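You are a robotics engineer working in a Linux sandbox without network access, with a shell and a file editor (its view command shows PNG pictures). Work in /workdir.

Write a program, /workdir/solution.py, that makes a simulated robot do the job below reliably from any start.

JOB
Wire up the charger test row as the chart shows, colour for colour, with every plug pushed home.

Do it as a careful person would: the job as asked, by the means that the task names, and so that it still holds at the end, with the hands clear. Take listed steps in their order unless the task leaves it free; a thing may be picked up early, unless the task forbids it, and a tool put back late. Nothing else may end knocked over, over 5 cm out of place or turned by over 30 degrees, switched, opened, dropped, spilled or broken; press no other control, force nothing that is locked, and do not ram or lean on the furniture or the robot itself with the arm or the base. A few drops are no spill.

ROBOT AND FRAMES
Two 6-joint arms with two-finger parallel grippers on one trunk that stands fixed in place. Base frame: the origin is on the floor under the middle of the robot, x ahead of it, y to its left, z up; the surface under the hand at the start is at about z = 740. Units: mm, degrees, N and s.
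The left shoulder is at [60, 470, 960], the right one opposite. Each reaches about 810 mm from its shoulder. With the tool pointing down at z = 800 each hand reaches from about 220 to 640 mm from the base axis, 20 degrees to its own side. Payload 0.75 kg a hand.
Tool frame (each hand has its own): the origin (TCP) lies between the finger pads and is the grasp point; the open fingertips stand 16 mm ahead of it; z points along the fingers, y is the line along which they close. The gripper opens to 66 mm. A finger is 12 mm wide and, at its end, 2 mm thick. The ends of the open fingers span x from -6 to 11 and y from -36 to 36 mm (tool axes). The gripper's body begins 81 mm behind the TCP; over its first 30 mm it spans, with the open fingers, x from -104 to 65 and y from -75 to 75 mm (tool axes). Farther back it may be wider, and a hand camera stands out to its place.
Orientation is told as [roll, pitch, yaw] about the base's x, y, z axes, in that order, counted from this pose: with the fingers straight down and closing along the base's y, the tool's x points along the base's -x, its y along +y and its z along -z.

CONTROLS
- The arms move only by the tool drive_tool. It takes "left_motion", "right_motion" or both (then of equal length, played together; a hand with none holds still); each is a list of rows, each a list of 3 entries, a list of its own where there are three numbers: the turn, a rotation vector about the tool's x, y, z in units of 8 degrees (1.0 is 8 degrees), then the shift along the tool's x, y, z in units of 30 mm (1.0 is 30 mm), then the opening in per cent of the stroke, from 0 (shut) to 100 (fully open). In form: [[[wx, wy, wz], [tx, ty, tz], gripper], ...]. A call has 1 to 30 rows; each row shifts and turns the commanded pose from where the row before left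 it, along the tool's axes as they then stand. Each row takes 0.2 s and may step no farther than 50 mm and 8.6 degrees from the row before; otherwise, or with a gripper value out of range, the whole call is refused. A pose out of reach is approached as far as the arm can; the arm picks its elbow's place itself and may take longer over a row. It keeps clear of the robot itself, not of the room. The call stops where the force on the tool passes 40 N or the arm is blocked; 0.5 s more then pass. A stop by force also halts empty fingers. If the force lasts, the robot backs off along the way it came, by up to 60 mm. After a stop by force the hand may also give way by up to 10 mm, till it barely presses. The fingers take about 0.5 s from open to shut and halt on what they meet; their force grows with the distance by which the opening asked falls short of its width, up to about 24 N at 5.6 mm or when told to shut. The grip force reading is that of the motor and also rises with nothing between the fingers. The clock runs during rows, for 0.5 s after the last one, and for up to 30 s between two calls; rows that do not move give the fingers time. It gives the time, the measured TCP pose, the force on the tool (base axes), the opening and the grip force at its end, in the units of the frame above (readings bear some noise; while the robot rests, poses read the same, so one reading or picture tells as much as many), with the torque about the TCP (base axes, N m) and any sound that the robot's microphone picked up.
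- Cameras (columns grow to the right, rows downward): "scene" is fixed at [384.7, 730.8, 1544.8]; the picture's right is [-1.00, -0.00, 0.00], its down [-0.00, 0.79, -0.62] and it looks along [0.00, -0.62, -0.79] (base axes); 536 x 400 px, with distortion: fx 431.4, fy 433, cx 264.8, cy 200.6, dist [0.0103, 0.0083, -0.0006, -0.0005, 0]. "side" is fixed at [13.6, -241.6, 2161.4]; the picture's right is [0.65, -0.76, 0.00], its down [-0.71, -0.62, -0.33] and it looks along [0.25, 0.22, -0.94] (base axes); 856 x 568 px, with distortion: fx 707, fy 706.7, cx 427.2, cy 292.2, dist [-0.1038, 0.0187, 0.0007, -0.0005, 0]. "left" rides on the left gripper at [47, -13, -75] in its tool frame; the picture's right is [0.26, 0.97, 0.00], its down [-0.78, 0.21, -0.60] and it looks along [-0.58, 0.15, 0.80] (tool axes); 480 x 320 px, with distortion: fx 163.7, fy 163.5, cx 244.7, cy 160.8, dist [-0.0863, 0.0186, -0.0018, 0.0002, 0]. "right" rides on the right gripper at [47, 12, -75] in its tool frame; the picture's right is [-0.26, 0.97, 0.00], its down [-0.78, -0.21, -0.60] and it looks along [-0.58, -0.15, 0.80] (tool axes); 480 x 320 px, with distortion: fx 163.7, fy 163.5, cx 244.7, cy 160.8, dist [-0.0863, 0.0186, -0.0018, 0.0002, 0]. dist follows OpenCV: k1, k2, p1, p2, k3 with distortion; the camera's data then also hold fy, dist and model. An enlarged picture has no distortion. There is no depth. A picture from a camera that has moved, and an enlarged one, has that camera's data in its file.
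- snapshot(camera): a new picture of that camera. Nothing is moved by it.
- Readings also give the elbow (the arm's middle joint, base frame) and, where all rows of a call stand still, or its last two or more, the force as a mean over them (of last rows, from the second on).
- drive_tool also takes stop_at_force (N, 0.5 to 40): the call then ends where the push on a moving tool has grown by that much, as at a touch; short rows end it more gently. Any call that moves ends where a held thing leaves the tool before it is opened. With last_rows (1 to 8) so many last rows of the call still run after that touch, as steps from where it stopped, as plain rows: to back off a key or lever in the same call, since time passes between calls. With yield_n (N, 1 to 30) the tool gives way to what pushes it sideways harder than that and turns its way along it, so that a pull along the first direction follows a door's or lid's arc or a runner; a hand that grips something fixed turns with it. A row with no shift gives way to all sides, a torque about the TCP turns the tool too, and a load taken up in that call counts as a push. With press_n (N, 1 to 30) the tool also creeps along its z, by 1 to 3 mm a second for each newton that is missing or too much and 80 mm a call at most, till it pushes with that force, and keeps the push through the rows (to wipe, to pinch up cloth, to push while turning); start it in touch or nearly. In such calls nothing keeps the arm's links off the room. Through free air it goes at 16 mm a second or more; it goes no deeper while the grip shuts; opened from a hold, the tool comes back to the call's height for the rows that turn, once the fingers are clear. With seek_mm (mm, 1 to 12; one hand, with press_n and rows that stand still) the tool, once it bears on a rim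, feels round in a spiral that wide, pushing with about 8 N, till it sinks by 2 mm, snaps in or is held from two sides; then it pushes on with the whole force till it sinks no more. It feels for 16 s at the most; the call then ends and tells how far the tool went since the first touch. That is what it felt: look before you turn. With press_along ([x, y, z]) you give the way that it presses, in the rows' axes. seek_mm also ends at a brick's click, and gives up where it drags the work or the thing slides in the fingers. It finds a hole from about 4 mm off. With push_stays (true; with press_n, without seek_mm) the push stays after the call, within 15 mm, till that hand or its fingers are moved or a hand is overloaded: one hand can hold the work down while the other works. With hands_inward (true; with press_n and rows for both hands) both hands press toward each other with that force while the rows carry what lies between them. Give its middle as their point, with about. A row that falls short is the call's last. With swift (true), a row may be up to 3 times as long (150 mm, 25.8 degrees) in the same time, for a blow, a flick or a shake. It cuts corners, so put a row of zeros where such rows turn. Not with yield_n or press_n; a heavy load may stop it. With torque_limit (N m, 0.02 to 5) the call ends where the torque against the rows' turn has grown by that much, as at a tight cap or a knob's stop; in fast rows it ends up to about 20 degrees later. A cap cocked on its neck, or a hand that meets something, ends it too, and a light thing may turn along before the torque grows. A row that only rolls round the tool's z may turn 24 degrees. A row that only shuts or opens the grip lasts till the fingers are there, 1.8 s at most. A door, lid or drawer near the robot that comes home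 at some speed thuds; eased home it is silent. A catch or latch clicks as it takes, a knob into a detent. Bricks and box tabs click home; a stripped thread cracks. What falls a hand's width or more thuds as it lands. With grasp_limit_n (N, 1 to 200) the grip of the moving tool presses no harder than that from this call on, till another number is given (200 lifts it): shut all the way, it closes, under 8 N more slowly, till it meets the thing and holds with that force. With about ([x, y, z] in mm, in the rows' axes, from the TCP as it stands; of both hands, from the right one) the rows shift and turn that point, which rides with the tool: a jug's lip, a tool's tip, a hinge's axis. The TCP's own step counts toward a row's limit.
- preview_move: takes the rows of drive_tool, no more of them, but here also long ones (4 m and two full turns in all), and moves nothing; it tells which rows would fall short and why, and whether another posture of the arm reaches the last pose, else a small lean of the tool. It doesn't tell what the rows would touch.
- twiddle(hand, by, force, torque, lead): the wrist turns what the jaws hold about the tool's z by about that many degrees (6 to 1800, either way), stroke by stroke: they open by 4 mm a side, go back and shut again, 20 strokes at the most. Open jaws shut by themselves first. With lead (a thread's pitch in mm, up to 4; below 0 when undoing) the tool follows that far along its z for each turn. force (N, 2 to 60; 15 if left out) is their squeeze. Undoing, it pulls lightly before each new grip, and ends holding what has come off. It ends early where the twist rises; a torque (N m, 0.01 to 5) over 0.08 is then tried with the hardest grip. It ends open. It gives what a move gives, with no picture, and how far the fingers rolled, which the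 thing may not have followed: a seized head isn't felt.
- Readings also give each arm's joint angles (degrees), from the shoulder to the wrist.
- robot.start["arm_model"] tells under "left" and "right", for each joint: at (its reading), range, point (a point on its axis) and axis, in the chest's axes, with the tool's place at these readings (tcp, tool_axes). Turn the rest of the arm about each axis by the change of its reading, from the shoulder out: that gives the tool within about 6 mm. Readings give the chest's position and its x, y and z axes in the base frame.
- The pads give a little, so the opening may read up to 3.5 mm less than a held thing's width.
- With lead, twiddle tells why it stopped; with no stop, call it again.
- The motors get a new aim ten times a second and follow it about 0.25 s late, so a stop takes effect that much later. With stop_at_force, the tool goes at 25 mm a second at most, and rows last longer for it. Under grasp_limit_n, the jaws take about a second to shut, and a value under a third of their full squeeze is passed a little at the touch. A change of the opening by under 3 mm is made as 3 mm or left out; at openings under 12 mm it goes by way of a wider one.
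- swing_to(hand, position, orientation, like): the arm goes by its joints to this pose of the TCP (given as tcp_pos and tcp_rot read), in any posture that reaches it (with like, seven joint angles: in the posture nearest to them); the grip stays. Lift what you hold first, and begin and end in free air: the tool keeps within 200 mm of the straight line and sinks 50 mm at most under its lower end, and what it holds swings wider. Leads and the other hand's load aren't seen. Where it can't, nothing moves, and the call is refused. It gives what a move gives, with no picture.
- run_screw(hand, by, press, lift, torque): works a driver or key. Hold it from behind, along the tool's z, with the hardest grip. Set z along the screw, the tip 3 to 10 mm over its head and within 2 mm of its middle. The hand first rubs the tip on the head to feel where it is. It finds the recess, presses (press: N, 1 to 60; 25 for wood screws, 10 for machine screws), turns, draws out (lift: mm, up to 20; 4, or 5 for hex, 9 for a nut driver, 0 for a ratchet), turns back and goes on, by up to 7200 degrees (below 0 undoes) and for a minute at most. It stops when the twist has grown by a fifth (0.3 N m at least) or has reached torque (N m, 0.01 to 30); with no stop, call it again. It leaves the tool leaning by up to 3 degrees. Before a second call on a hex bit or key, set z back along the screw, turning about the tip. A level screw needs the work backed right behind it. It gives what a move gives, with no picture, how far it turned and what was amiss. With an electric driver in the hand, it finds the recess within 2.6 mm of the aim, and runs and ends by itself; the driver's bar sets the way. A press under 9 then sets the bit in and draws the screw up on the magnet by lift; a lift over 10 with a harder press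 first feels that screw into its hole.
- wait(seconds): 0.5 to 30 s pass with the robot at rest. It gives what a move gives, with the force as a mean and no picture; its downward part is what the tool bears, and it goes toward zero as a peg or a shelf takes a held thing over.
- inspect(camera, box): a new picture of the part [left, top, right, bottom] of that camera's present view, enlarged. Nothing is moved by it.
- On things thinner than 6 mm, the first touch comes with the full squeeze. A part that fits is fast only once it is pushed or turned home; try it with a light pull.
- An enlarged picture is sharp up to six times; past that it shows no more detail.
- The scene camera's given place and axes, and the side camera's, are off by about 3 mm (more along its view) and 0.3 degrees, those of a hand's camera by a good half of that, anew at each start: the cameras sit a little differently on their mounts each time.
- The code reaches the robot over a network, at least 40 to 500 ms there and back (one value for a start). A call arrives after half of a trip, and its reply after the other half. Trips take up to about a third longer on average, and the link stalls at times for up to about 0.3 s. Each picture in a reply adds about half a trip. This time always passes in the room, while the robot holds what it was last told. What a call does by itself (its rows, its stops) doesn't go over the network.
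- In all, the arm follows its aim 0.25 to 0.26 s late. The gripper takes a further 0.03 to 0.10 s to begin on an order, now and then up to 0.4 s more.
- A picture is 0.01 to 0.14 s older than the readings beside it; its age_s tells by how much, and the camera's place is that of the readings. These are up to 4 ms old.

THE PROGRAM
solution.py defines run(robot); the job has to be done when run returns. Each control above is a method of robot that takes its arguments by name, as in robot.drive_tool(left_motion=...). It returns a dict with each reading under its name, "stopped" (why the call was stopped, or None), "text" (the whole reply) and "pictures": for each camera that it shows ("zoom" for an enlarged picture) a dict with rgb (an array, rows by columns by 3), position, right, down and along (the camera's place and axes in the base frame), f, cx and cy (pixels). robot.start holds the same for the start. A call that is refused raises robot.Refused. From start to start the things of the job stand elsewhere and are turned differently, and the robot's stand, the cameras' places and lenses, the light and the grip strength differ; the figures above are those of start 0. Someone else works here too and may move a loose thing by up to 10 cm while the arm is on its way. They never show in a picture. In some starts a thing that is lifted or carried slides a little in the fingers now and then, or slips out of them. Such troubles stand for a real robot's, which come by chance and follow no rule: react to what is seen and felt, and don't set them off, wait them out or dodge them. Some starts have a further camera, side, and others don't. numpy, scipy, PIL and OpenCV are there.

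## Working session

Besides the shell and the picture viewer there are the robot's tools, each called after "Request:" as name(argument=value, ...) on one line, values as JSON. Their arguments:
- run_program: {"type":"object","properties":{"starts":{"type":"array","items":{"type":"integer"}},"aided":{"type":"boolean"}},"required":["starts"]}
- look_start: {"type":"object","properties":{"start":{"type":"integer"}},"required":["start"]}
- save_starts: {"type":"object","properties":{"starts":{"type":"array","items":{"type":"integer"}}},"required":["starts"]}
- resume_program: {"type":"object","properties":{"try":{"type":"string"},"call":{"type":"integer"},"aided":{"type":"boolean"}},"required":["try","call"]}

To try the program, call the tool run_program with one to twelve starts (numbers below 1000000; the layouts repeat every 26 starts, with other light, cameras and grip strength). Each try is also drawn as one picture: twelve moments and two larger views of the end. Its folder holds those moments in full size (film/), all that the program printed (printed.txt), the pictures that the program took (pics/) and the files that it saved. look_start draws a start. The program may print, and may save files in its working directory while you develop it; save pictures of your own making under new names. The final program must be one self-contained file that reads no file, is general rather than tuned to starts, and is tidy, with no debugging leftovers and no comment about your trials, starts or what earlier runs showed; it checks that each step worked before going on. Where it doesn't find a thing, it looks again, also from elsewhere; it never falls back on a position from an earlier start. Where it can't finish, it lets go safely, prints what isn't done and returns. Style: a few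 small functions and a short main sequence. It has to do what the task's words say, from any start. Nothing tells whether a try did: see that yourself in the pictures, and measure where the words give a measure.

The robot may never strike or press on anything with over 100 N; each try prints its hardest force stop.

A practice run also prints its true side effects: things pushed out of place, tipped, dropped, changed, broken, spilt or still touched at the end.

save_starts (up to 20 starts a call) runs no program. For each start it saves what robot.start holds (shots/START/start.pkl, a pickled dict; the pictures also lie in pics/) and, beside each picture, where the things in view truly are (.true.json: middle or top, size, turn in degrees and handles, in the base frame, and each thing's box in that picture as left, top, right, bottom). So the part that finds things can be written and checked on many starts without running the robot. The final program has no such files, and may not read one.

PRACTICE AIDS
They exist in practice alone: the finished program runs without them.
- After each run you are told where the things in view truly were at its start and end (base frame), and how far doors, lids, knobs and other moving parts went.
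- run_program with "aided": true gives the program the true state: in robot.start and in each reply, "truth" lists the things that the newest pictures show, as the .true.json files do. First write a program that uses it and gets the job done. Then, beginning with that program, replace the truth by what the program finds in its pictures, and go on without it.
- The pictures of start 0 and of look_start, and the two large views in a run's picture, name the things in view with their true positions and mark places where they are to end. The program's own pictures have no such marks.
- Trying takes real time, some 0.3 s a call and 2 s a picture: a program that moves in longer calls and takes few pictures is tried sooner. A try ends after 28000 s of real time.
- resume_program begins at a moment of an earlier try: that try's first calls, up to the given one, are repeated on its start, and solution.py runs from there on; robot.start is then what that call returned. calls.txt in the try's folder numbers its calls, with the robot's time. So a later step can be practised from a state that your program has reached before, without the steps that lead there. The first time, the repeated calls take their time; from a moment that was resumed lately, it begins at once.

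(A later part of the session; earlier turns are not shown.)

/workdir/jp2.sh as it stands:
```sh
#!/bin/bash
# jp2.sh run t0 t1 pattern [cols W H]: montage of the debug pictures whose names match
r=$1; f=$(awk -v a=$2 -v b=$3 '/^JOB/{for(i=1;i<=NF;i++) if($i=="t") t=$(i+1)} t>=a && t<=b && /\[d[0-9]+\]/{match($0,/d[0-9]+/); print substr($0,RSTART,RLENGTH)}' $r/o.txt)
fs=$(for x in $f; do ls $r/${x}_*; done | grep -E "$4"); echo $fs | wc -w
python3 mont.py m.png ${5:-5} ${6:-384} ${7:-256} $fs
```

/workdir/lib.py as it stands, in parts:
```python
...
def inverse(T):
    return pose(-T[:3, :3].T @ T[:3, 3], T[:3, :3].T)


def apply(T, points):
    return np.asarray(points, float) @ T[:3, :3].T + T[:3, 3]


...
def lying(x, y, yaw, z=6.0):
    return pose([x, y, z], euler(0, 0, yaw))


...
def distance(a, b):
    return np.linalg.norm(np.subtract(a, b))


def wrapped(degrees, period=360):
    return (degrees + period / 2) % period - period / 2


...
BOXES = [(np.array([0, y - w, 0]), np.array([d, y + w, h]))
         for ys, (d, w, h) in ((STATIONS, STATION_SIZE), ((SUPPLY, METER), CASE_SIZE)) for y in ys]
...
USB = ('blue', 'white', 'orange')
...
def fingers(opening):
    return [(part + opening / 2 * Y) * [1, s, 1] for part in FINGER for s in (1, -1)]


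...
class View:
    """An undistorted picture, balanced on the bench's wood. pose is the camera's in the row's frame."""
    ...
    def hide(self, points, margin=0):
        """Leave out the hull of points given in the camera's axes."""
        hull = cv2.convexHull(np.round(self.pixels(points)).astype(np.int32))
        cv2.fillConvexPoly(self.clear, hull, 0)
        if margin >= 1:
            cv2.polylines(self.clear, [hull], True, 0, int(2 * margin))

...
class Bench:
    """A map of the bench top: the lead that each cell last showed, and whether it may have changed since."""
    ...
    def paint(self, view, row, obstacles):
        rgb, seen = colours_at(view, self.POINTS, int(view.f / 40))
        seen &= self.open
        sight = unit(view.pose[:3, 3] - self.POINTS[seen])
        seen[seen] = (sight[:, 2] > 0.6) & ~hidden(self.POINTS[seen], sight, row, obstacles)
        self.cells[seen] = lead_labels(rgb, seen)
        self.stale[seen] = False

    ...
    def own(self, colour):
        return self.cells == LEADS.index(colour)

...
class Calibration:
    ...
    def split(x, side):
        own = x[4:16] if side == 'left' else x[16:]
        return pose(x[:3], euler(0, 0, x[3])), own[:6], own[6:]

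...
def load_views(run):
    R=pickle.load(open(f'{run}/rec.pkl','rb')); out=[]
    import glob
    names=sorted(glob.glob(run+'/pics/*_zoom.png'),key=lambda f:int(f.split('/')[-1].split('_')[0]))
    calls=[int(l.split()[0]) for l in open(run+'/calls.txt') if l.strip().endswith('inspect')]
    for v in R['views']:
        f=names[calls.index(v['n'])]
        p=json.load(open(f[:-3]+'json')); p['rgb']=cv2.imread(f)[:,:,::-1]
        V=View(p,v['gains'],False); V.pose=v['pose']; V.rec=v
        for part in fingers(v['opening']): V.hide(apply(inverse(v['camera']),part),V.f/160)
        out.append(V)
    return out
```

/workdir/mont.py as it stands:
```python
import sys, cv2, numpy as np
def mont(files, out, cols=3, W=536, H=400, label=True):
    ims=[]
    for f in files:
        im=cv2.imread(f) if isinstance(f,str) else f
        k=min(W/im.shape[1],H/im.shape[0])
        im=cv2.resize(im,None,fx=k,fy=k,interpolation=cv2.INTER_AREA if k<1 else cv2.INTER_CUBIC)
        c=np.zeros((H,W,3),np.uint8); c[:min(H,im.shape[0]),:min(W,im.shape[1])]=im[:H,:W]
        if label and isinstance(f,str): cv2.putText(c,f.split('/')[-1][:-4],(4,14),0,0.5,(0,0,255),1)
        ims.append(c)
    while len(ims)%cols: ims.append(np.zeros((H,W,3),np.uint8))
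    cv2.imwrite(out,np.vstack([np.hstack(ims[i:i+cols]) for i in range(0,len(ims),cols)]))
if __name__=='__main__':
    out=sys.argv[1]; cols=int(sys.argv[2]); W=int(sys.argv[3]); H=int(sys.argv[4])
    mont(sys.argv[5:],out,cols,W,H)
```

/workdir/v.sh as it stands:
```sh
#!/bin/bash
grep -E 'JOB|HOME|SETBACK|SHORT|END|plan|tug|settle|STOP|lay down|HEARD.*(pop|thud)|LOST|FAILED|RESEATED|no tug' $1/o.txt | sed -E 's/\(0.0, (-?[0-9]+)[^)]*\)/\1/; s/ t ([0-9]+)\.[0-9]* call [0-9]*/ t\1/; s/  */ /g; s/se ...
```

View /workdir/runs/026_start4/end_scene.jpg

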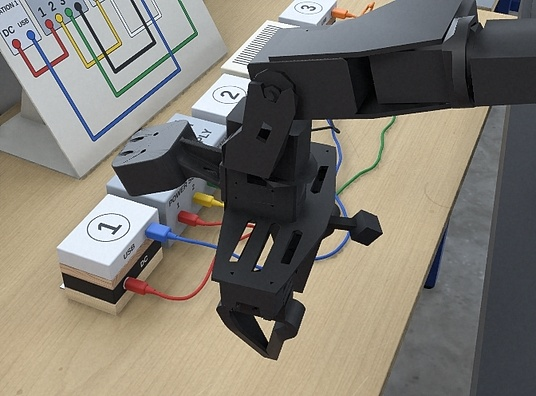

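```bash
cd /workdir && cat > w.sh <<'E'
#!/bin/bash
# only the steps that are not a plain direct insertion
./v.sh $1 ${2:-170} | grep -E '\||LOST|END' | sed 's/None None inf None/NONE/; s/SETBACK outer/SB/; s/another lead has come up with the plug/SNAG/; s/something is under the fingers/UNDER/; s/the fingers have not got one cord/MISS/; s/ (\([0-9]*\), \(-\?[0-9]*\)) r/ r/; s/STOP force/F/g; s/lay down/lay/; s/insert \([LR]\) [0-9]/ins \1/; s/stage \([LR]\) [0-9]/stg \1/; s/ tw -\?[0-9]$//; s/ cl 0 0//; s/ r -\?[0-4]\([ |]\)/\1/; s/tug [a-z]* /tug /' | grep -vE 'ins [LR]( cl [0-9] [0-9])?\|HOME$'
E
chmod +x w.sh; for s in 1 2 5 6 7; do ./w.sh runs/026_start$s; done
```

```text
blue -139 [-128 -272 -80] ASIDE#0 t101|stg R cl 11 0|lay [-100 -200 -30]
yellow 179 [-168 -57 70] ASIDE#0 t138|stg R cl 15 1|lay [-180 20 30]
yellow 179 [-188 12 50] ASIDE#1 t178|stg L|lay [-160 320 30]
orange -346 [-48 -330 -90]#0 t224|stg R|lay [-100 -340 -90]
white -179 [-153 96 -90]#0 t397|stg L cl 19 0|lay [-160 -120 -60]
white -179 [-159 -127 -60]#1 t447|ins R cl 4 0|settle -0|HOME
white -27 [-128 95 80]#0 t543|stg L cl 7 2|lay [-100 60 30]
red 219 [-174 104 -100]#0 t717|stg L cl 26 3|SB SNAG
red 219 [-171 102 -100]#1 t759|stg L cl 20 5|tug [-150 224 72] L 0 by [70 121 0]
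red 219 [-110 179 -90]#2 t795|stg L cl 16 0|lay [-100 320 30]
green 139 [-224 212 100]#0 t966|ins L r 5|HOME
black -99 [-105 -151 -70]#0 t1018|stg R cl 14 43|tug [-135 -14 -90] R 1 by [-30 51 0]|SB MISS
black -99 [-108 -146 -70]#1 t1100|stg R cl 13 39|tug [-143 -11 -90] R 1 by [-10 38 0]
black -99 [-116 -106 -70]#2 t1132|ins R cl 3 0|settle 0|F||lay [-100 -100 -30]
black -99 [-93 -113 -30]#3 t1181|ins R r 23|settle 1|HOME
yellow 179 [-171 328 50]#2 t1248|ins L|SB SNAG
yellow 27 [-163 17 -70]#0 t1278|stg L cl 16 1|lay [-100 60 0]
yellow 179 [-185 260 90]#3 t1393|stg L cl 12 0|tug [-161 105 -54] L 0 by [42 -42 0]
yellow 179 [-180 230 110]#4 t1425|ins L cl 10 0|settle -0|F|HOME
blue -139 [-93 -215 -20]#1 t1623|stg R cl 10 0|lay [-120 -200 0]
END 14 {} real 1122
black -99 [-121 -214 -80] ASIDE#0 t133|stg R cl 13 0|lay [-160 -200 -30]
orange -346 [-39 -371 -90]#0 t167|stg R r 5|F|
orange -346 [-36 -371 -90]#1 t201|stg R|lay [-100 -360 -90]
orange -346 [-99 -357 -90]#2 t236|ins R|settle -0|HOME
green 139 [-95 326 90] ASIDE#0 t415|stg L|lay [-120 200 90]
red 346 [-48 370 80]#0 t458|stg L|lay [-100 360 90]
red 219 [-119 97 -80]#0 t575|stg L r 18 cl 11 0|lay [-100 260 30]
red 219 [-104 227 -10]#1 t613|ins L cl 1 0|SB out of reach
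red 219 [-103 227 -10]#2 t628|ins L cl 2 0|tug [-155 236 -18] L 0 by [-57 15 0]
green 139 [-117 200 80]#1 t727|ins L|F||lay [-100 140 0]
green -292 [-120 -360 -130]#0 t929|stg R cl 23 21|tug [-102 -338 54] R 1 by [25 96 0]|SB MISS
green -292 [-114 -372 -110]#1 t976|stg R cl 39 22|tug [-95 -323 66] R 0 by [15 57 0]
yellow 179 [-144 -54 70]#0 t1091|stg R cl 5 0|lay [-100 0 0]
white -179 [-154 8 -70] ASIDE#0 t1138|stg L cl 11 1|SB SNAG
yellow 27 [-209 -62 -100]#0 t1277|stg L cl 10 7|tug [-195 -5 72] L 0 by [-15 57 0]
yellow 27 [-237 -2 -100]#1 t1324|stg L cl 19 9|tug [-210 86 48] L 0 by [40 69 0]
yellow 27 [-225 65 -100]#2 t1365|stg L cl 20 0|lay [-100 80 -30]
yellow 27 [-115 57 -30]#3 t1405|ins L|F|HOME
white -179 [-161 -4 -80]#1 t1494|stg L r 11 cl 0 9|tug [-168 125 -90] L 0 by [-41 154 0]
white -179 [-191 157 -80]#2 t1532|stg L|lay [-140 -40 -60]
white -27 [-218 58 110]#0 t1673|stg R cl 6 0|lay [-100 -60 0]
black 99 [-122 246 80]#0 t1904|ins L cl 2 0|settle 0|HOME
blue -139 [-246 -212 -90]#0 t2052|stg R|lay [-180 -200 -60] tw -10
LOST orange -346 -1
orange -346 [-14 -346 0]#3 t2199|ins R|F|F|RESEATED
END 14 {} real 1234
yellow 179 [-143 -105 100] ASIDE#0 t91|stg R|lay [-220 20 90]
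yellow 179 [-219 22 90] ASIDE#1 t124|stg L|lay [-100 140 30]
black -99 [-108 -249 -90] ASIDE#0 t177|stg R|lay [-100 -140 -30]
orange -346 [-5 -431 -80]#0 t216|stg R|lay [-100 -400 -90]
orange -219 [-36 -104 100]#0 t253|stg R r -8|lay [-100 -280 -60] tw -14
white -179 [-173 72 -100]#0 t549|stg L cl 18 3|SB SNAG
white -179 [-276 33 -120]#1 t716|stg L cl 11 0|tug [-252 71 48] L 0 by [70 70 0]
white -179 [-249 126 -160]#2 t754|stg L|lay [-160 -180 -90]
green 139 [-121 257 80] ASIDE#0 t864|stg L|lay [-160 200 90]
red 219 [-30 76 -80]#0 t904|NONE r 20|tug [-38 135 -90] L 2 by [-80 138 0]
red 219 [-107 208 -90]#1 t999|stg L r 15 cl 8 0|lay [-100 320 30]
red 219 [-84 294 30]#2 t1039|ins L r 9|HOME
black -99 [-96 -177 -50]#1 t1115|stg R cl 13 14|tug [-140 -129 -54] R 0 by [-77 20 0]
green 139 [-174 202 90]#1 t1449|ins L|settle -1|HOME
blue -139 [-267 -237 -90]#0 t1609|stg R|lay [-220 -200 -60]
blue -139 [-221 -201 -60]#1 t1659|ins R|F|HOME
END 14 {} real 962
white -179 [-96 58 -90] ASIDE#0 t107|stg L|F|
white -179 [-99 60 -90] ASIDE#1 t128|stg L|lay [-120 0 -60]
black 99 [-56 237 100] ASIDE#0 t164|stg L cl 10 1|lay [-100 140 90]
white -27 [-83 313 90] ASIDE#0 t202|stg L|lay [-120 20 -60]
red 219 [-125 117 -90]#0 t317|stg L cl 11 1|lay [-100 240 0]
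yellow 179 [-24 54 70]#0 t422|NONE r -9|tug [-53 -20 60] R 0 by [-96 -25 0]
orange -346 [-179 -257 -80]#0 t585|stg R cl 19 1|SB SNAG
black -99 [-19 -168 -70]#0 t748|NONE r 12|tug [-56 -56 -78] R 0 by [-160 0 0]
white -179 [-137 -6 -120] ASIDE#2 t783|stg R|lay [-100 -160 -60]
black 99 [-78 190 70]#1 t819|stg L r 11 cl 17 32|tug [-108 149 42] L 1 by [-15 -57 0]
black 99 [-85 116 0]#2 t855|ins R r 5|HOME
white -27 [-193 25 -100]#1 t1060|ins R r -22|SETBACK the plug has shifted in the fingers|lay [-100 -40 -30]
white -27 [-87 -19 20]#2 t1194|ins R r 19|SB the plug is not as it was
white -27 [-86 -15 10]#3 t1212|ins R r 18|SB the plug is not as it was
white -27 [-87 -18 10]#4 t1228|stg R r 19|lay [-160 -100 0]
white -27 [-172 -66 20]#5 t1276|stg R cl 0 6|lay [-100 -80 0]
white -27 [-111 -51 10]#6 t1333|ins R r 11 cl 1 7|tug [-164 -65 60] R 0 by [-30 -51 0]|SB MISS
green -292 [-212 -258 -100]#0 t1433|stg R cl 35 2|SB UNDER
green -292 [-215 -268 -100]#1 t1458|stg R r -12 cl 34 2|tug [-189 -164 78] R 0 by [0 100 0]
orange -219 [-229 -260 -130]#0 t1552|stg R cl 7 0|lay [-160 -280 -90]
orange -219 [-212 -272 -120]#1 t1598|stg R cl 12 0|lay [-100 -200 -30]
blue 292 [-245 272 90]#0 t1700|stg L|lay [-180 200 0]
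blue -139 [-244 -247 -100]#0 t1801|NONE cl 10 6|tug [-233 -158 78] R 1 by [56 56 0]
white -27 [-106 -0 20]#7 t1904|ins R|SB the plug is not as it was
white -27 [-112 5 20]#8 t1922|ins R|tug [-122 -0 18] R 0 by [-30 -51 0]|SB MISS
white -27 [-104 12 -130]#9 t1944|ins R|tug [-162 -15 60] R 0 by [-15 -57 0]
white -27 [-121 -6 20]#10 t1985|ins R cl 4 5|settle -0|HOME
LOST yellow 179 -2
yellow 179 [-15 179 1]#2 t2072|ins L r 17|F|F|F|F|F|RESEATED
END 14 {} real 1224
green 139 [-105 299 100] ASIDE#0 t80|stg L|lay [-100 80 -60]
black 99 [-114 234 90] ASIDE#0 t112|stg L|lay [-120 180 60]
red 346 [34 469 60]#0 t144|stg L|lay [-100 440 90]
blue -139 [-128 -252 -70] ASIDE#0 t420|stg R|lay [-160 -200 -60]
blue -139 [-143 -242 -80] ASIDE#1 t464|stg R|lay [-180 -180 -60]
black -99 [-108 -212 -80] ASIDE#0 t493|stg R cl 16 2|SB SNAG
orange -219 [-45 -58 80]#0 t529|stg R|lay [-160 -260 -90]
orange -346 [-87 -383 -100]#0 t584|stg R r -89|lay [-100 -380 0] tw -89
orange -346 [-86 -391 -90]#1 t626|stg R r -88|lay [-100 -380 0] tw 88
orange -346 [-79 -388 -90]#2 t659|stg R r -84|lay [-100 -420 -30] tw -88
orange -346 [-108 -442 -40]#3 t696|stg R r 88|lay [-100 -360 0] tw -89
black -99 [-105 -227 -90] ASIDE#1 t738|stg R cl 4 0|tug [-119 -165 -78] R 0 by [15 57 0]
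orange -346 [-72 -379 -40]#4 t767|stg R r -88|lay [-100 -420 -30] tw -89
orange -219 [-225 -212 -110]#1 t797|stg R r 66|lay [-140 -180 90] tw -89
white -179 [-111 77 -70] ASIDE#0 t973|stg L cl 14 15|tug [-137 137 -66] L 0 by [-60 103 0]
yellow 179 [-36 -125 60]#0 t1005|stg R cl 3 0|lay [-220 20 90]
yellow 27 [-117 -82 -70]#0 t1109|stg L cl 16 0|lay [-100 -40 -30]
yellow 27 [-93 -43 -40]#1 t1152|stg L cl 10 0|lay [-200 40 -90]
white -179 [-172 189 -60]#1 t1389|stg L|lay [-220 -120 -60]
white -27 [-164 78 100]#0 t1512|stg L cl 6 3|lay [-100 -20 0]
blue -139 [-179 -212 -90]#2 t1668|ins R cl 1 0|settle 0|HOME
blue 292 [-254 384 100]#0 t1755|ins L|settle -0|HOME
END 14 {} real 1154
```

```bash
cd /workdir && seg(){ awk -v a=$2 '/^JOB/{for(i=1;i<=NF;i++) if($i=="t") t=int($(i+1))} t==a' runs/$1/o.txt | cut -c1-${4:-150} | head -${3:-30}; }; seg 026_start2 167 16; seg 026_start6 107 16; seg 026_start4 6343 16;  seg 026_start6 1194 8; seg 026_start6 1904 8; grep -h -B1 'outer out of reach' runs/026*/o.txt | cut -c1-150
```

```text
JOB orange (0.0, -346.0, 68.0) [ -39.8 -371.2    6. ] [  0.   0. -90.]  try 0 t 167.8 call 90
  sight orange [ -38.5 -370.4    8. ] [  5.8 -20.9 -93.1] 42 0.88 merit 19.6 under -2.3
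    [d028]
  plan stage right 2.1 (35, 0) lies 5.8 clutter 0 0
  look [-100. -400.    0.] right
    [d029]
  sight orange [ -38.5 -371.2    6.1] [  0.9   0.2 -88.9] 35 0.71 merit 20.1 under -0.0
    [d030]
    l [-3.11  0.25  4.05] [ 1.52 -0.2   1.23] [-10.8   1.6   6.6]
    l [-2.1   0.27  3.81] [ 1.73 -0.07  0.07] [-17.9  -1.3  19.2]
    l [-1.42  0.16  3.92] [ 1.18  0.55 -0.88] [-22.   -1.4  25.8]
STOP right stopped in row 2 (right hand): the force on the tool passed its limit at 40 N (the readings are from after the stop); the commanded pose is
  SETBACK outer stopped in row 2 (right hand): the force on the tool passed its limit at 40 N (the readings are from after the stop); the commanded po
JOB white (0.0, -179.5, 33.9) [-96.8  58.2   6. ] [  0.   0. -90.] ASIDE try 0 t 107.5 call 62
  sight white [-100.6   62.     6.1] [  0.1   3.8 -90.4] 48 0.89 merit 29.4 under -0.6
    [d020]
  plan stage left 0.01 (20, 0) lies 0.1 clutter 0 0
  sight white [-100.8   58.5    7.2] [ -0.1  -3.8 -90.4] 31 0.57 merit 14.3 under 0.4
    [d021]
    l [-2.24  2.93 -1.65] [ 2.21 -2.68  5.18] [-0.4  0.6  8.4]
    l [-0.62  2.07 -1.68] [ 1.9  -2.83  5.55] [-12.1  18.8  10.2]
  lowered [-0.62  2.07 -1.68] [ 1.9  -2.83  5.55]
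STOP left stopped in row 1 (left hand): the force on the tool passed its limit at 40 N (the readings are from after the stop); the commanded pose is n
  SETBACK outer stopped in row 1 (left hand): the force on the tool passed its limit at 40 N (the readings are from after the stop); the commanded pos
JOB orange (0.0, -219.5, 33.9) [-151.2 -310.2    6. ] [  0.   0. -10.]  try 17 t 6343.0 call 3719
  sight orange [-154.3 -308.5    5. ] [-1.8  0.  -6.4] 54 1.0 merit 30.8 under -1.2
    [d755]
  plan insert right 1.44 (30, 0) lies -1.8 clutter 0 1
  sight orange [-156.1 -308.8    5.8] [-0.1  0.3 -0.2] 51 0.98 merit 33.8 under -0.3
    [d756]
    l [-1.37 -1.79  7.72] [0.77 0.97 0.43] [-6.8 -5.2  5.4]
    l [-0.44 -0.75  3.18] [0.76 0.78 0.45] [-5.4 -4.4  7.5]
    l [ 0.11 -0.01  2.28] [ 0.24 -0.44 -0.85] [-15.9  -8.1  18. ]
STOP right stopped in row 2 (right hand): the force on the tool passed its limit at 40 N (the readings are from after the stop); the commanded pose is
  SETBACK outer stopped in row 2 (right hand): the force on the tool passed its limit at 40 N (the readings are from after the stop); the commanded po
JOB white (0.0, -27.0, 68.0) [-87.2 -19.8   6. ] [ 0.  0. 20.]  try 2 t 1194.2 call 748
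  sight white [-91.  -18.1   9.2] [19.4  8.6 10.9] 49 0.94 merit 26.3 under -0.5
    [d113]
  plan insert right 0.88 (39, 9) lies 19.4 clutter 0 0
  sight white [-92.1 -18.7   9.9] [19.2  4.6 11.5] 32 0.65 merit 9.0 under 1.0
    [d114]
  SETBACK outer the plug is not as it was
JOB white (0.0, -27.0, 68.0) [-106.8   -0.8    6. ] [ 0.  0. 20.]  try 7 t 1904.4 call 1212
  sight white [-111.2    3.5    8.9] [-0.1 14.2 16.9] 50 0.96 merit 26.4 under 0.3
    [d192]
  plan insert right 0.05 (30, 0) lies -0.1 clutter 0 0
  sight white [-111.6    3.7    9.3] [-0.8 15.  16.3] 37 0.77 merit 7.8 under 0.5
    [d193]
  SETBACK outer the plug is not as it was
    [d068]
  SETBACK outer out of reach
```

```bash
cd /workdir && ./jp2.sh runs/026_start6 1190 1990 'sight_white|pinch' 7 274 183
```

```text
22
```

View /workdir/m.png

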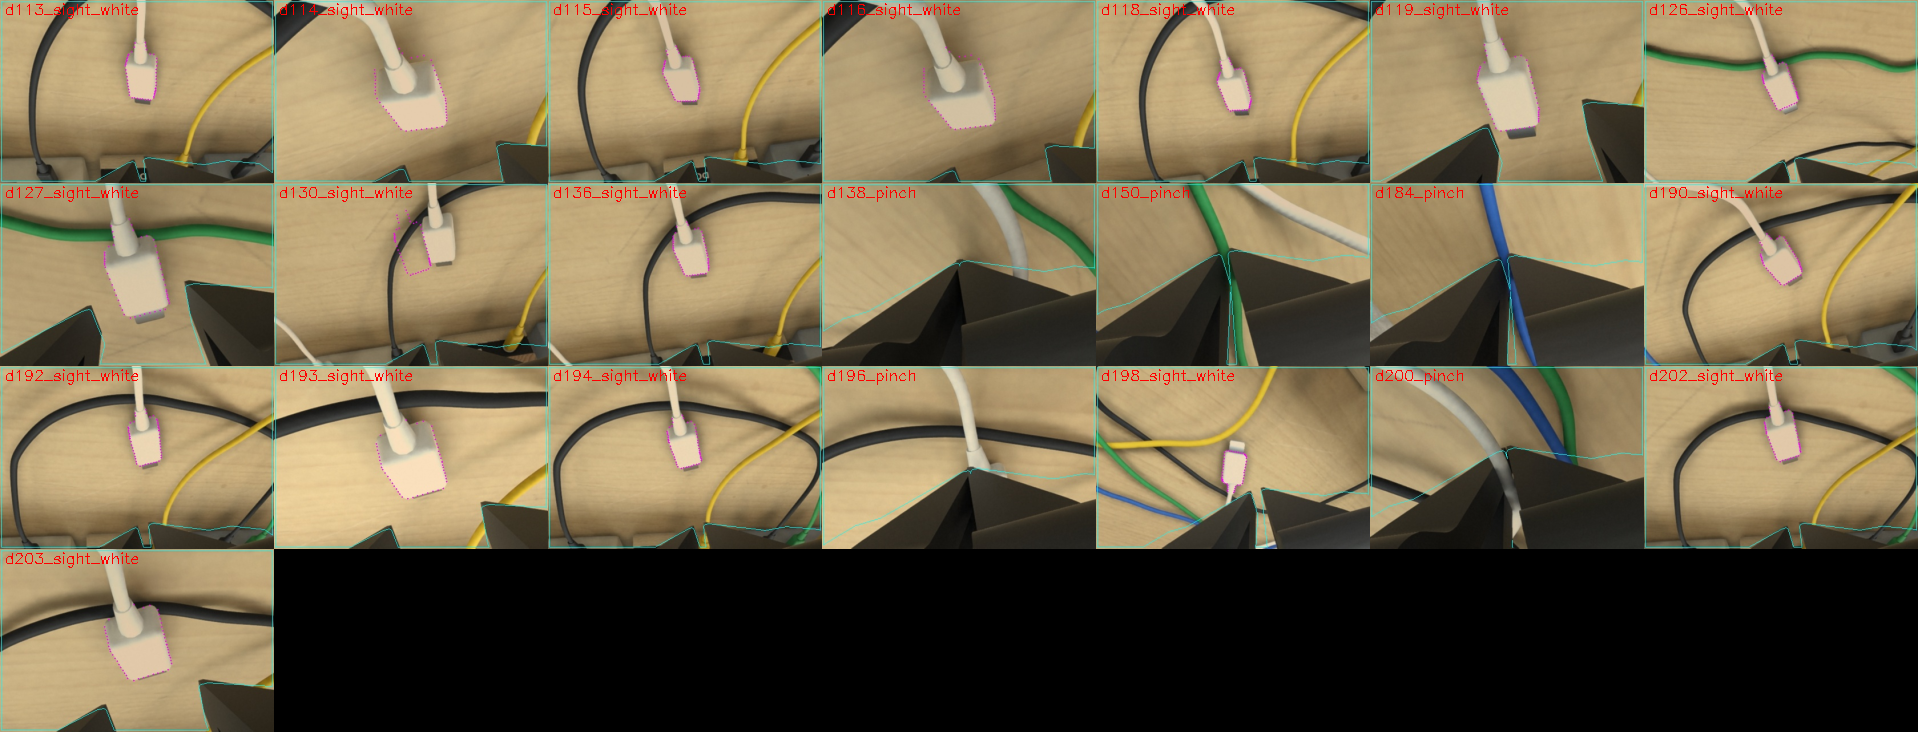

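```bash
cd /workdir && cat > g3.py <<'E'
import glob,re,sys,numpy as np
S=[]
for f in sorted(glob.glob(sys.argv[1]+'/o.txt')):
    cur=[]
    for l in open(f):
        if l.startswith('    l '): cur.append(np.array(re.sub(r'[\[\]l]',' ',l).split(),float))
        elif cur: S.append((np.array(cur),l.startswith('STOP'))); cur=[]
print(len(S),sum(s for _,s in S))
R=[(np.linalg.norm(a[i,6:]),a[i,2],a[i,2]-a[i:,2].min(),s) for a,s in S for i in range(len(a)) if i<len(a)-1 or s]
R=np.array(R)
for lo,hi in ((0,10),(10,15),(15,20),(20,23),(23,26),(26,30),(30,50)):
    r=R[(R[:,0]>=lo)&(R[:,0]<hi)]; print(lo,len(r),'z',np.percentile(r[:,1],[10,50,90]).round(1),'further',np.percentile(r[:,2],[50,75,90,100]).round(1),'stop',r[:,3].sum())
print([np.linalg.norm(a[-1,6:]).round() for a,s in S if s])
E
python3 g3.py 'runs/02[56]*'; grep -h -B4 'outer out of reach' runs/026*/o.txt | cut -c1-150
```

```text
769 7
0 520 z [ 1.2  4.2 13.6] further [ 3.6  8.  13.1 20.2] stop 1.0
10 1129 z [ 1.7  5.  11.1] further [ 4.2  7.7 10.4 19.2] stop 5.0
15 610 z [ 1.4  3.8 11.4] further [ 2.6  6.4 10.7 19. ] stop 3.0
20 198 z [ 1.4  3.6 10.8] further [ 1.2  6.  10.6 17.2] stop 0.0
23 113 z [1.6 3.7 7.4] further [ 0.3  4.4  6.6 17.5] stop 1.0
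26 69 z [ 0.9  2.2 10.4] further [ 0.1  1.4  8.4 15.9] stop 6.0
30 18 z [0.6 2.  4. ] further [0.  0.1 0.1 0.1] stop 4.0
[np.float64(31.0), np.float64(29.0), np.float64(34.0), np.float64(25.0), np.float64(32.0), np.float64(35.0), np.float64(26.0)]
    [d067]
  plan insert left 0.66 (39, 0) lies 3.6 clutter 1 0
  sight red [-104.8  228.1    4.8] [  0.3   0.5 -12.9] 46 0.98 merit 30.6 under -1.3
    [d068]
  SETBACK outer out of reach
```

```bash
cd /workdir && cat > g4.py <<'E'
from lib import *
import glob,re
R=[]
for f in sorted(glob.glob('runs/02[56]*/o.txt')):
    last={}; p=None
    for l in open(f):
        m=re.match(r'  sight (\w+) \[(.*?)\] \[(.*?)\]',l)
        if m: p=(m[1],np.array(m[2].split(),float),np.array(m[3].split(),float))
        if l.startswith('  plan') and p[0] in USB:
            roll=float(l.split('lies')[1].split()[0])
            for k,(a,b) in list(last.items()):
                if a[0]==p[0] and distance(b[:2],p[1][:2])<45: R.append((f[5:15],a,b,roll)); del last[k]
            start=(p[0],p[1],p[2],roll)
        m=re.match(r'  lay down \[(.*?)\] \[(.*?)\]',l)
        if m and p[0] in USB: last[len(R),l]=(start,np.r_[np.array(m[1].split(),float)[:2],float(m[2].split()[2])])
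out=[]
for f,a,b,roll in R:
    T=lying(*a[1][:2],a[2][2]); d=apply(inverse(T),[*b[:2],6]); sw=wrapped(b[2]-a[2][2]); nat=np.degrees(np.arctan2(d[1],d[0]+120))
    out.append((abs(a[3])>45,abs(roll)>25,d[0],f'{a[0][0]} r{a[3]:.0f} fwd {d[0]:.0f} side {d[1]:.0f} swing {sw:.0f} bend {sw-nat:.0f} -> {roll:.0f}'))
for g in ((0,0),(0,1),(1,0),(1,1)):
    o=[x for x in sorted(out) if x[:2]==g]; print(g,len(o)); print('; '.join(x[3] for x in o[:14]))
E
python3 g4.py
```

```text
(0, 0) 73
w r0 fwd -293 side 9 swing -145 bend -322 -> 1; o r-9 fwd -209 side -19 swing -126 bend 42 -> 1; o r-11 fwd -202 side -10 swing -128 bend 45 -> 2; b r-2 fwd -178 side 147 swing 91 bend -20 -> -0; w r-0 fwd -146 side -77 swing -108 bend 1 -> 0; w r1 fwd -141 side -20 swing -110 bend 26 -> 21; o r1 fwd -136 side -36 swing -93 bend 21 -> -5; o r-1 fwd -133 side 65 swing 97 bend -4 -> 1; w r-23 fwd -123 side -52 swing -144 bend -50 -> 19; b r-2 fwd -114 side -13 swing 6 bend 70 -> 0; w r-0 fwd -106 side -62 swing -92 bend -15 -> 0; b r-0 fwd -104 side 142 swing 99 bend 15 -> 0; w r-0 fwd -103 side -67 swing -56 bend 20 -> -1; b r0 fwd -101 side 103 swing 100 bend 20 -> 0
(0, 1) 6
o r0 fwd -216 side -32 swing -158 bend 4 -> -77; w r-1 fwd -169 side -44 swing -102 bend 36 -> -63; w r1 fwd -74 side -39 swing -50 bend -10 -> -52; o r-27 fwd -45 side -16 swing 25 bend 38 -> -89; w r0 fwd -43 side 34 swing -14 bend -38 -> -89; w r-0 fwd 95 side -55 swing 23 bend 37 -> -90
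(1, 0) 8
o r-89 fwd -114 side -79 swing -77 bend 9 -> -2; o r66 fwd -79 side -7 swing -99 bend -89 -> 0; w r80 fwd -41 side 92 swing -52 bend -101 -> -0; w r89 fwd -21 side 34 swing 52 bend 33 -> -1; w r-90 fwd -19 side 16 swing 36 bend 27 -> -0; o r-70 fwd -7 side 103 swing 56 bend 13 -> -3; w r-90 fwd 41 side -4 swing 29 bend 31 -> 6; w r-90 fwd 44 side -16 swing 69 bend 74 -> 0
(1, 1) 31
o r90 fwd -161 side 12 swing 113 bend -51 -> -58; w r90 fwd -127 side -96 swing -17 bend 77 -> -90; w r-89 fwd -123 side -38 swing -53 bend 42 -> 32; o r-67 fwd -98 side -23 swing -50 bend -3 -> -62; o r-89 fwd -97 side -97 swing -47 bend 29 -> -90; o r-90 fwd -87 side 108 swing 55 bend -18 -> 88; o r-72 fwd -63 side -19 swing -37 bend -18 -> -27; o r-58 fwd -63 side -99 swing -54 bend 6 -> 90; w r-52 fwd -52 side -62 swing -7 bend 35 -> -89; o r89 fwd -47 side 55 swing 48 bend 11 -> -89; o r89 fwd -44 side -47 swing 12 bend 43 -> -90; w r-89 fwd -35 side 12 swing 49 bend 41 -> -90; w r-63 fwd -34 side 20 swing 91 bend 78 -> -70; w r89 fwd -26 side 39 swing 32 bend 9 -> -90
```

```bash
cd /workdir && sed -e 's/float(m\[2\].split()\[2\])\])$/float(m[2].split()[2]),float(m[2].split()[0])])/' -e "s/bend {sw-nat:.0f} ->/rel {b[3]:.0f} ->/" -e 's/for g in ((0,0),(0,1),(1,0),(1,1))/for g in ((1,0),(1,1))/; s/o\[:14\]/o/; s/ fwd {d\[0\]:.0f} side {d\[1\]:.0f}//' g4.py > g5.py; python3 g5.py; ./jp2.sh runs/026_start7 520 900 'laid|sight_orange' 7 274 183
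```

```text
(1, 0) 8
o r-89 swing -77 rel -133 -> -2; o r66 swing -99 rel 45 -> 0; w r80 swing -52 rel -134 -> -0; w r89 swing 52 rel -135 -> -1; w r-90 swing 36 rel 135 -> -0; o r-70 swing 56 rel 134 -> -3; w r-90 swing 29 rel 45 -> 6; w r-90 swing 69 rel 135 -> 0
(1, 1) 31
o r90 swing 113 rel -44 -> -58; w r90 swing -17 rel -44 -> -90; w r-89 swing -53 rel 44 -> 32; o r-67 swing -50 rel -135 -> -62; o r-89 swing -47 rel 45 -> -90; o r-90 swing 55 rel -69 -> 88; o r-72 swing -37 rel -70 -> -27; o r-58 swing -54 rel -135 -> 90; w r-52 swing -7 rel -135 -> -89; o r89 swing 48 rel 135 -> -89; o r89 swing 12 rel 44 -> -90; w r-89 swing 49 rel 45 -> -90; w r-63 swing 91 rel 134 -> -70; w r89 swing 32 rel 109 -> -90; w r-90 swing 73 rel 44 -> 89; o r-88 swing 60 rel -44 -> -85; o r-89 swing 107 rel 134 -> -88; w r-90 swing 44 rel -134 -> -90; o r90 swing -10 rel 44 -> 89; w r-70 swing 29 rel 133 -> -89; o r88 swing 42 rel -44 -> -67; o r-77 swing -37 rel -134 -> -89; o r-62 swing 25 rel 44 -> -70; o r-85 swing 20 rel 44 -> 89; w r90 swing -25 rel -44 -> 90; w r90 swing -20 rel -135 -> -90; w r-89 swing -46 rel -134 -> 44; w r75 swing -21 rel 134 -> 90; w r-90 swing 63 rel 43 -> -89; w r-89 swing 23 rel 45 -> -90; o r83 swing 37 rel -44 -> 90
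24
```

View /workdir/m.png

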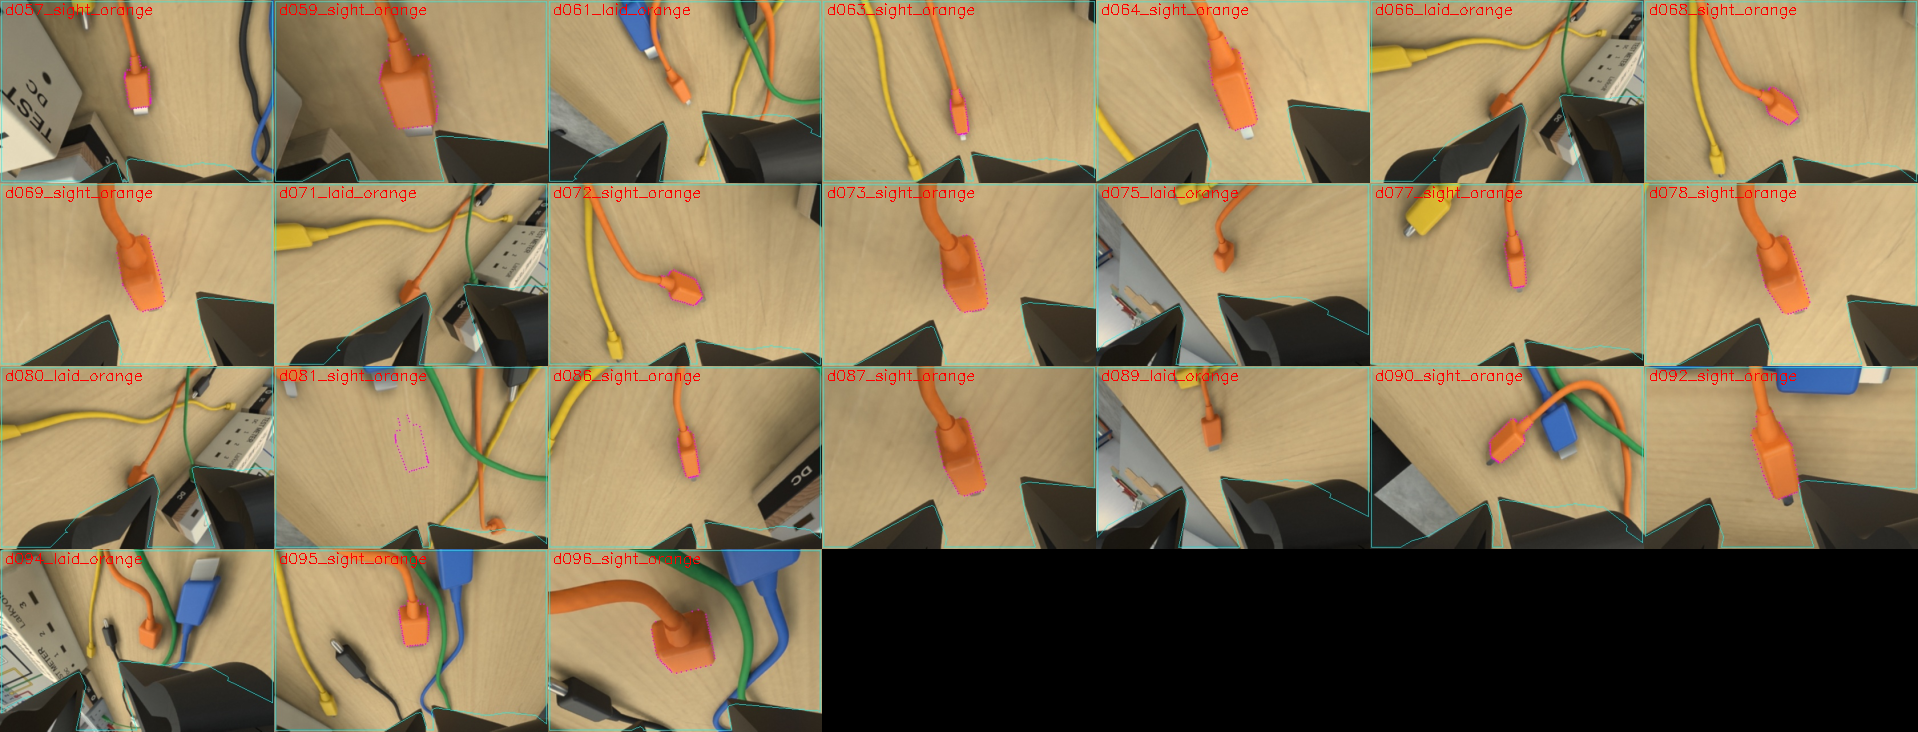

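```bash
cd /workdir && cat > g6.py <<'E'
from lib import *
import glob,re,os
def views(run,ns):
    R=pickle.load(open(f'{run}/rec.pkl','rb'))
    names=sorted(glob.glob(run+'/pics/*_zoom.png'),key=lambda f:int(f.split('/')[-1].split('_')[0]))
    calls=[int(l.split()[0]) for l in open(run+'/calls.txt') if l.strip().endswith('inspect')]
    v=next(v for v in R['views'] if v['n']>ns and v['tag'][0] in('close','survey'))
    f=names[calls.index(v['n'])]; p=json.load(open(f[:-3]+'json')); p['rgb']=cv2.imread(f)[:,:,::-1]
    V=View(p,v['gains'],False); V.pose=v['pose']; V.rec=v
    for part in fingers(v['opening']): V.hide(apply(inverse(v['camera']),part),V.f/160)
    return V
R=[]
for f in sorted(glob.glob(sys.argv[1]+'/o.txt')):
    last={}; p=None
    for l in open(f):
        if l.startswith('JOB'): call=int(l.split()[-1])
        m=re.match(r'  sight (\w+) \[(.*?)\] \[(.*?)\]',l)
        if m: p=(m[1],np.array(m[2].split(),float),np.array(m[3].split(),float))
        if l.startswith('  plan') and p[0] in USB:
            roll=float(l.split('lies')[1].split()[0])
            for k,(a,b) in list(last.items()):
                if a[0]==p[0] and distance(b[:2],p[1][:2])<45: R.append((f[:-6],a,b,roll)); del last[k]
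            start=(p[0],p[1],p[2],roll,call)
        m=re.match(r'  lay down \[(.*?)\] \[(.*?)\] twist (.*)',l)
        if m and p[0] in USB: last[len(R),l]=(start,np.r_[np.array(m[1].split(),float)[:2],float(m[2].split()[2]),wrapped(float(m[2].split()[0])+float(m[3]),180)])
out=[]
for f,a,b,roll in R:
    if abs(a[3])<45: continue
    T=lying(*a[1][:2],a[2][2]); d=apply(inverse(T),[*b[:2],6]); sw=wrapped(b[2]-a[2][2]); nat=np.degrees(np.arctan2(d[1],d[0]+120))
    try: V=views(f,a[4])
    except Exception as e: continue
    B=Bench(V.rec['row']); B.paint(V,V.rec['row'],BOXES); P=apply(inverse(T),B.POINTS[B.own(a[0])])+[20,0,0]; r=np.hypot(P[:,0],P[:,1]); o=[]
    for lo,hi in((15,25),(35,50)):
        q=P[(r>lo)&(r<hi)&(P[:,0]<5)]; o.append(np.degrees(np.median(np.arctan2(q[:,1],-q[:,0]))) if len(q) else np.nan)
    s=np.sign(o[1] if o[1]==o[1] else o[0])
    out.append((abs(roll),f'old {o[0]*s:.0f},{o[1]*s:.0f} new {(sw-nat)*s:4.0f} lean {b[3]*s:3.0f} fwd {d[0]:4.0f} r{a[3]*s:3.0f} -> {roll*s:3.0f}'))
out=[x[1] for x in sorted(out)]; n=(len(out)+1)//2
for i in range(n): print(out[i].ljust(58),out[i+n] if i+n<len(out) else '')
E
python3 g6.py 'runs/02[56]*'
```

```text
old 4,17 new  -89 lean -45 fwd  -79 r 66 ->   0            old -6,61 new  -11 lean -45 fwd  -47 r-89 ->  89
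old 0,nan new   74 lean  45 fwd   44 r-90 ->   0           old 8,nan new   13 lean -45 fwd  -10 r 90 ->  89
old 13,nan new  -27 lean -45 fwd  -19 r 90 ->   0          old 9,nan new    5 lean -45 fwd   -9 r 70 ->  89
old 35,70 new -101 lean -45 fwd  -41 r 80 ->  -0           old 5,nan new   67 lean -45 fwd  -23 r-90 ->  89
old 9,nan new   33 lean -45 fwd  -21 r 89 ->  -1           old 2,nan new  -57 lean  45 fwd   29 r 90 ->  89
old 10,nan new   -9 lean  45 fwd -114 r 89 ->   2          old 83,nan new  -35 lean  45 fwd  -52 r 52 ->  89
old 12,nan new   13 lean  45 fwd   -7 r-70 ->  -3          old 9,16 new   32 lean  45 fwd    5 r 77 ->  89
old 97,nan new  -31 lean  45 fwd   41 r 90 ->  -6          old 0,nan new   37 lean -45 fwd  -12 r-90 -> -90
old 13,24 new   18 lean -20 fwd  -63 r 72 ->  27           old -3,6 new    6 lean -45 fwd  -63 r-58 ->  90
old nan,nan new  nan lean nan fwd -123 rnan -> nan         old 0,0 new   41 lean -45 fwd  -35 r-89 -> -90
old 9,nan new  -50 lean -45 fwd   20 r-89 ->  44           old 1,nan new   18 lean -45 fwd   24 r-75 -> -90
old 1,10 new  -51 lean  45 fwd -161 r 90 -> -58            old 102,nan new  -24 lean  45 fwd   33 r 89 ->  90
old 15,nan new   -3 lean -45 fwd  -98 r-67 -> -62          old 11,nan new   43 lean -45 fwd  -44 r 89 -> -90
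old 11,nan new   42 lean  45 fwd    0 r 88 -> -67          old 7,nan new  -29 lean  45 fwd  -97 r 89 ->  90
old 8,81 new  -78 lean -45 fwd  -34 r 63 ->  70            old 9,nan new    4 lean  45 fwd   18 r-90 ->  90
old 16,nan new   28 lean -45 fwd    6 r-62 -> -70          old nan,nan new  nan lean nan fwd -127 rnan -> nan
old -28,7 new   61 lean  45 fwd  -20 r-88 -> -85           old 0,nan new   59 lean  45 fwd   63 r 83 ->  90
old 5,7 new -113 lean -45 fwd  -17 r 89 ->  88             old 6,10 new    9 lean  20 fwd  -26 r 89 -> -90
old 9,nan new  -18 lean  20 fwd  -87 r-90 ->  88           old 9,nan new   25 lean -45 fwd   14 r-90 -> -90
old -38,7 new   33 lean -45 fwd   10 r-85 ->  89           
```

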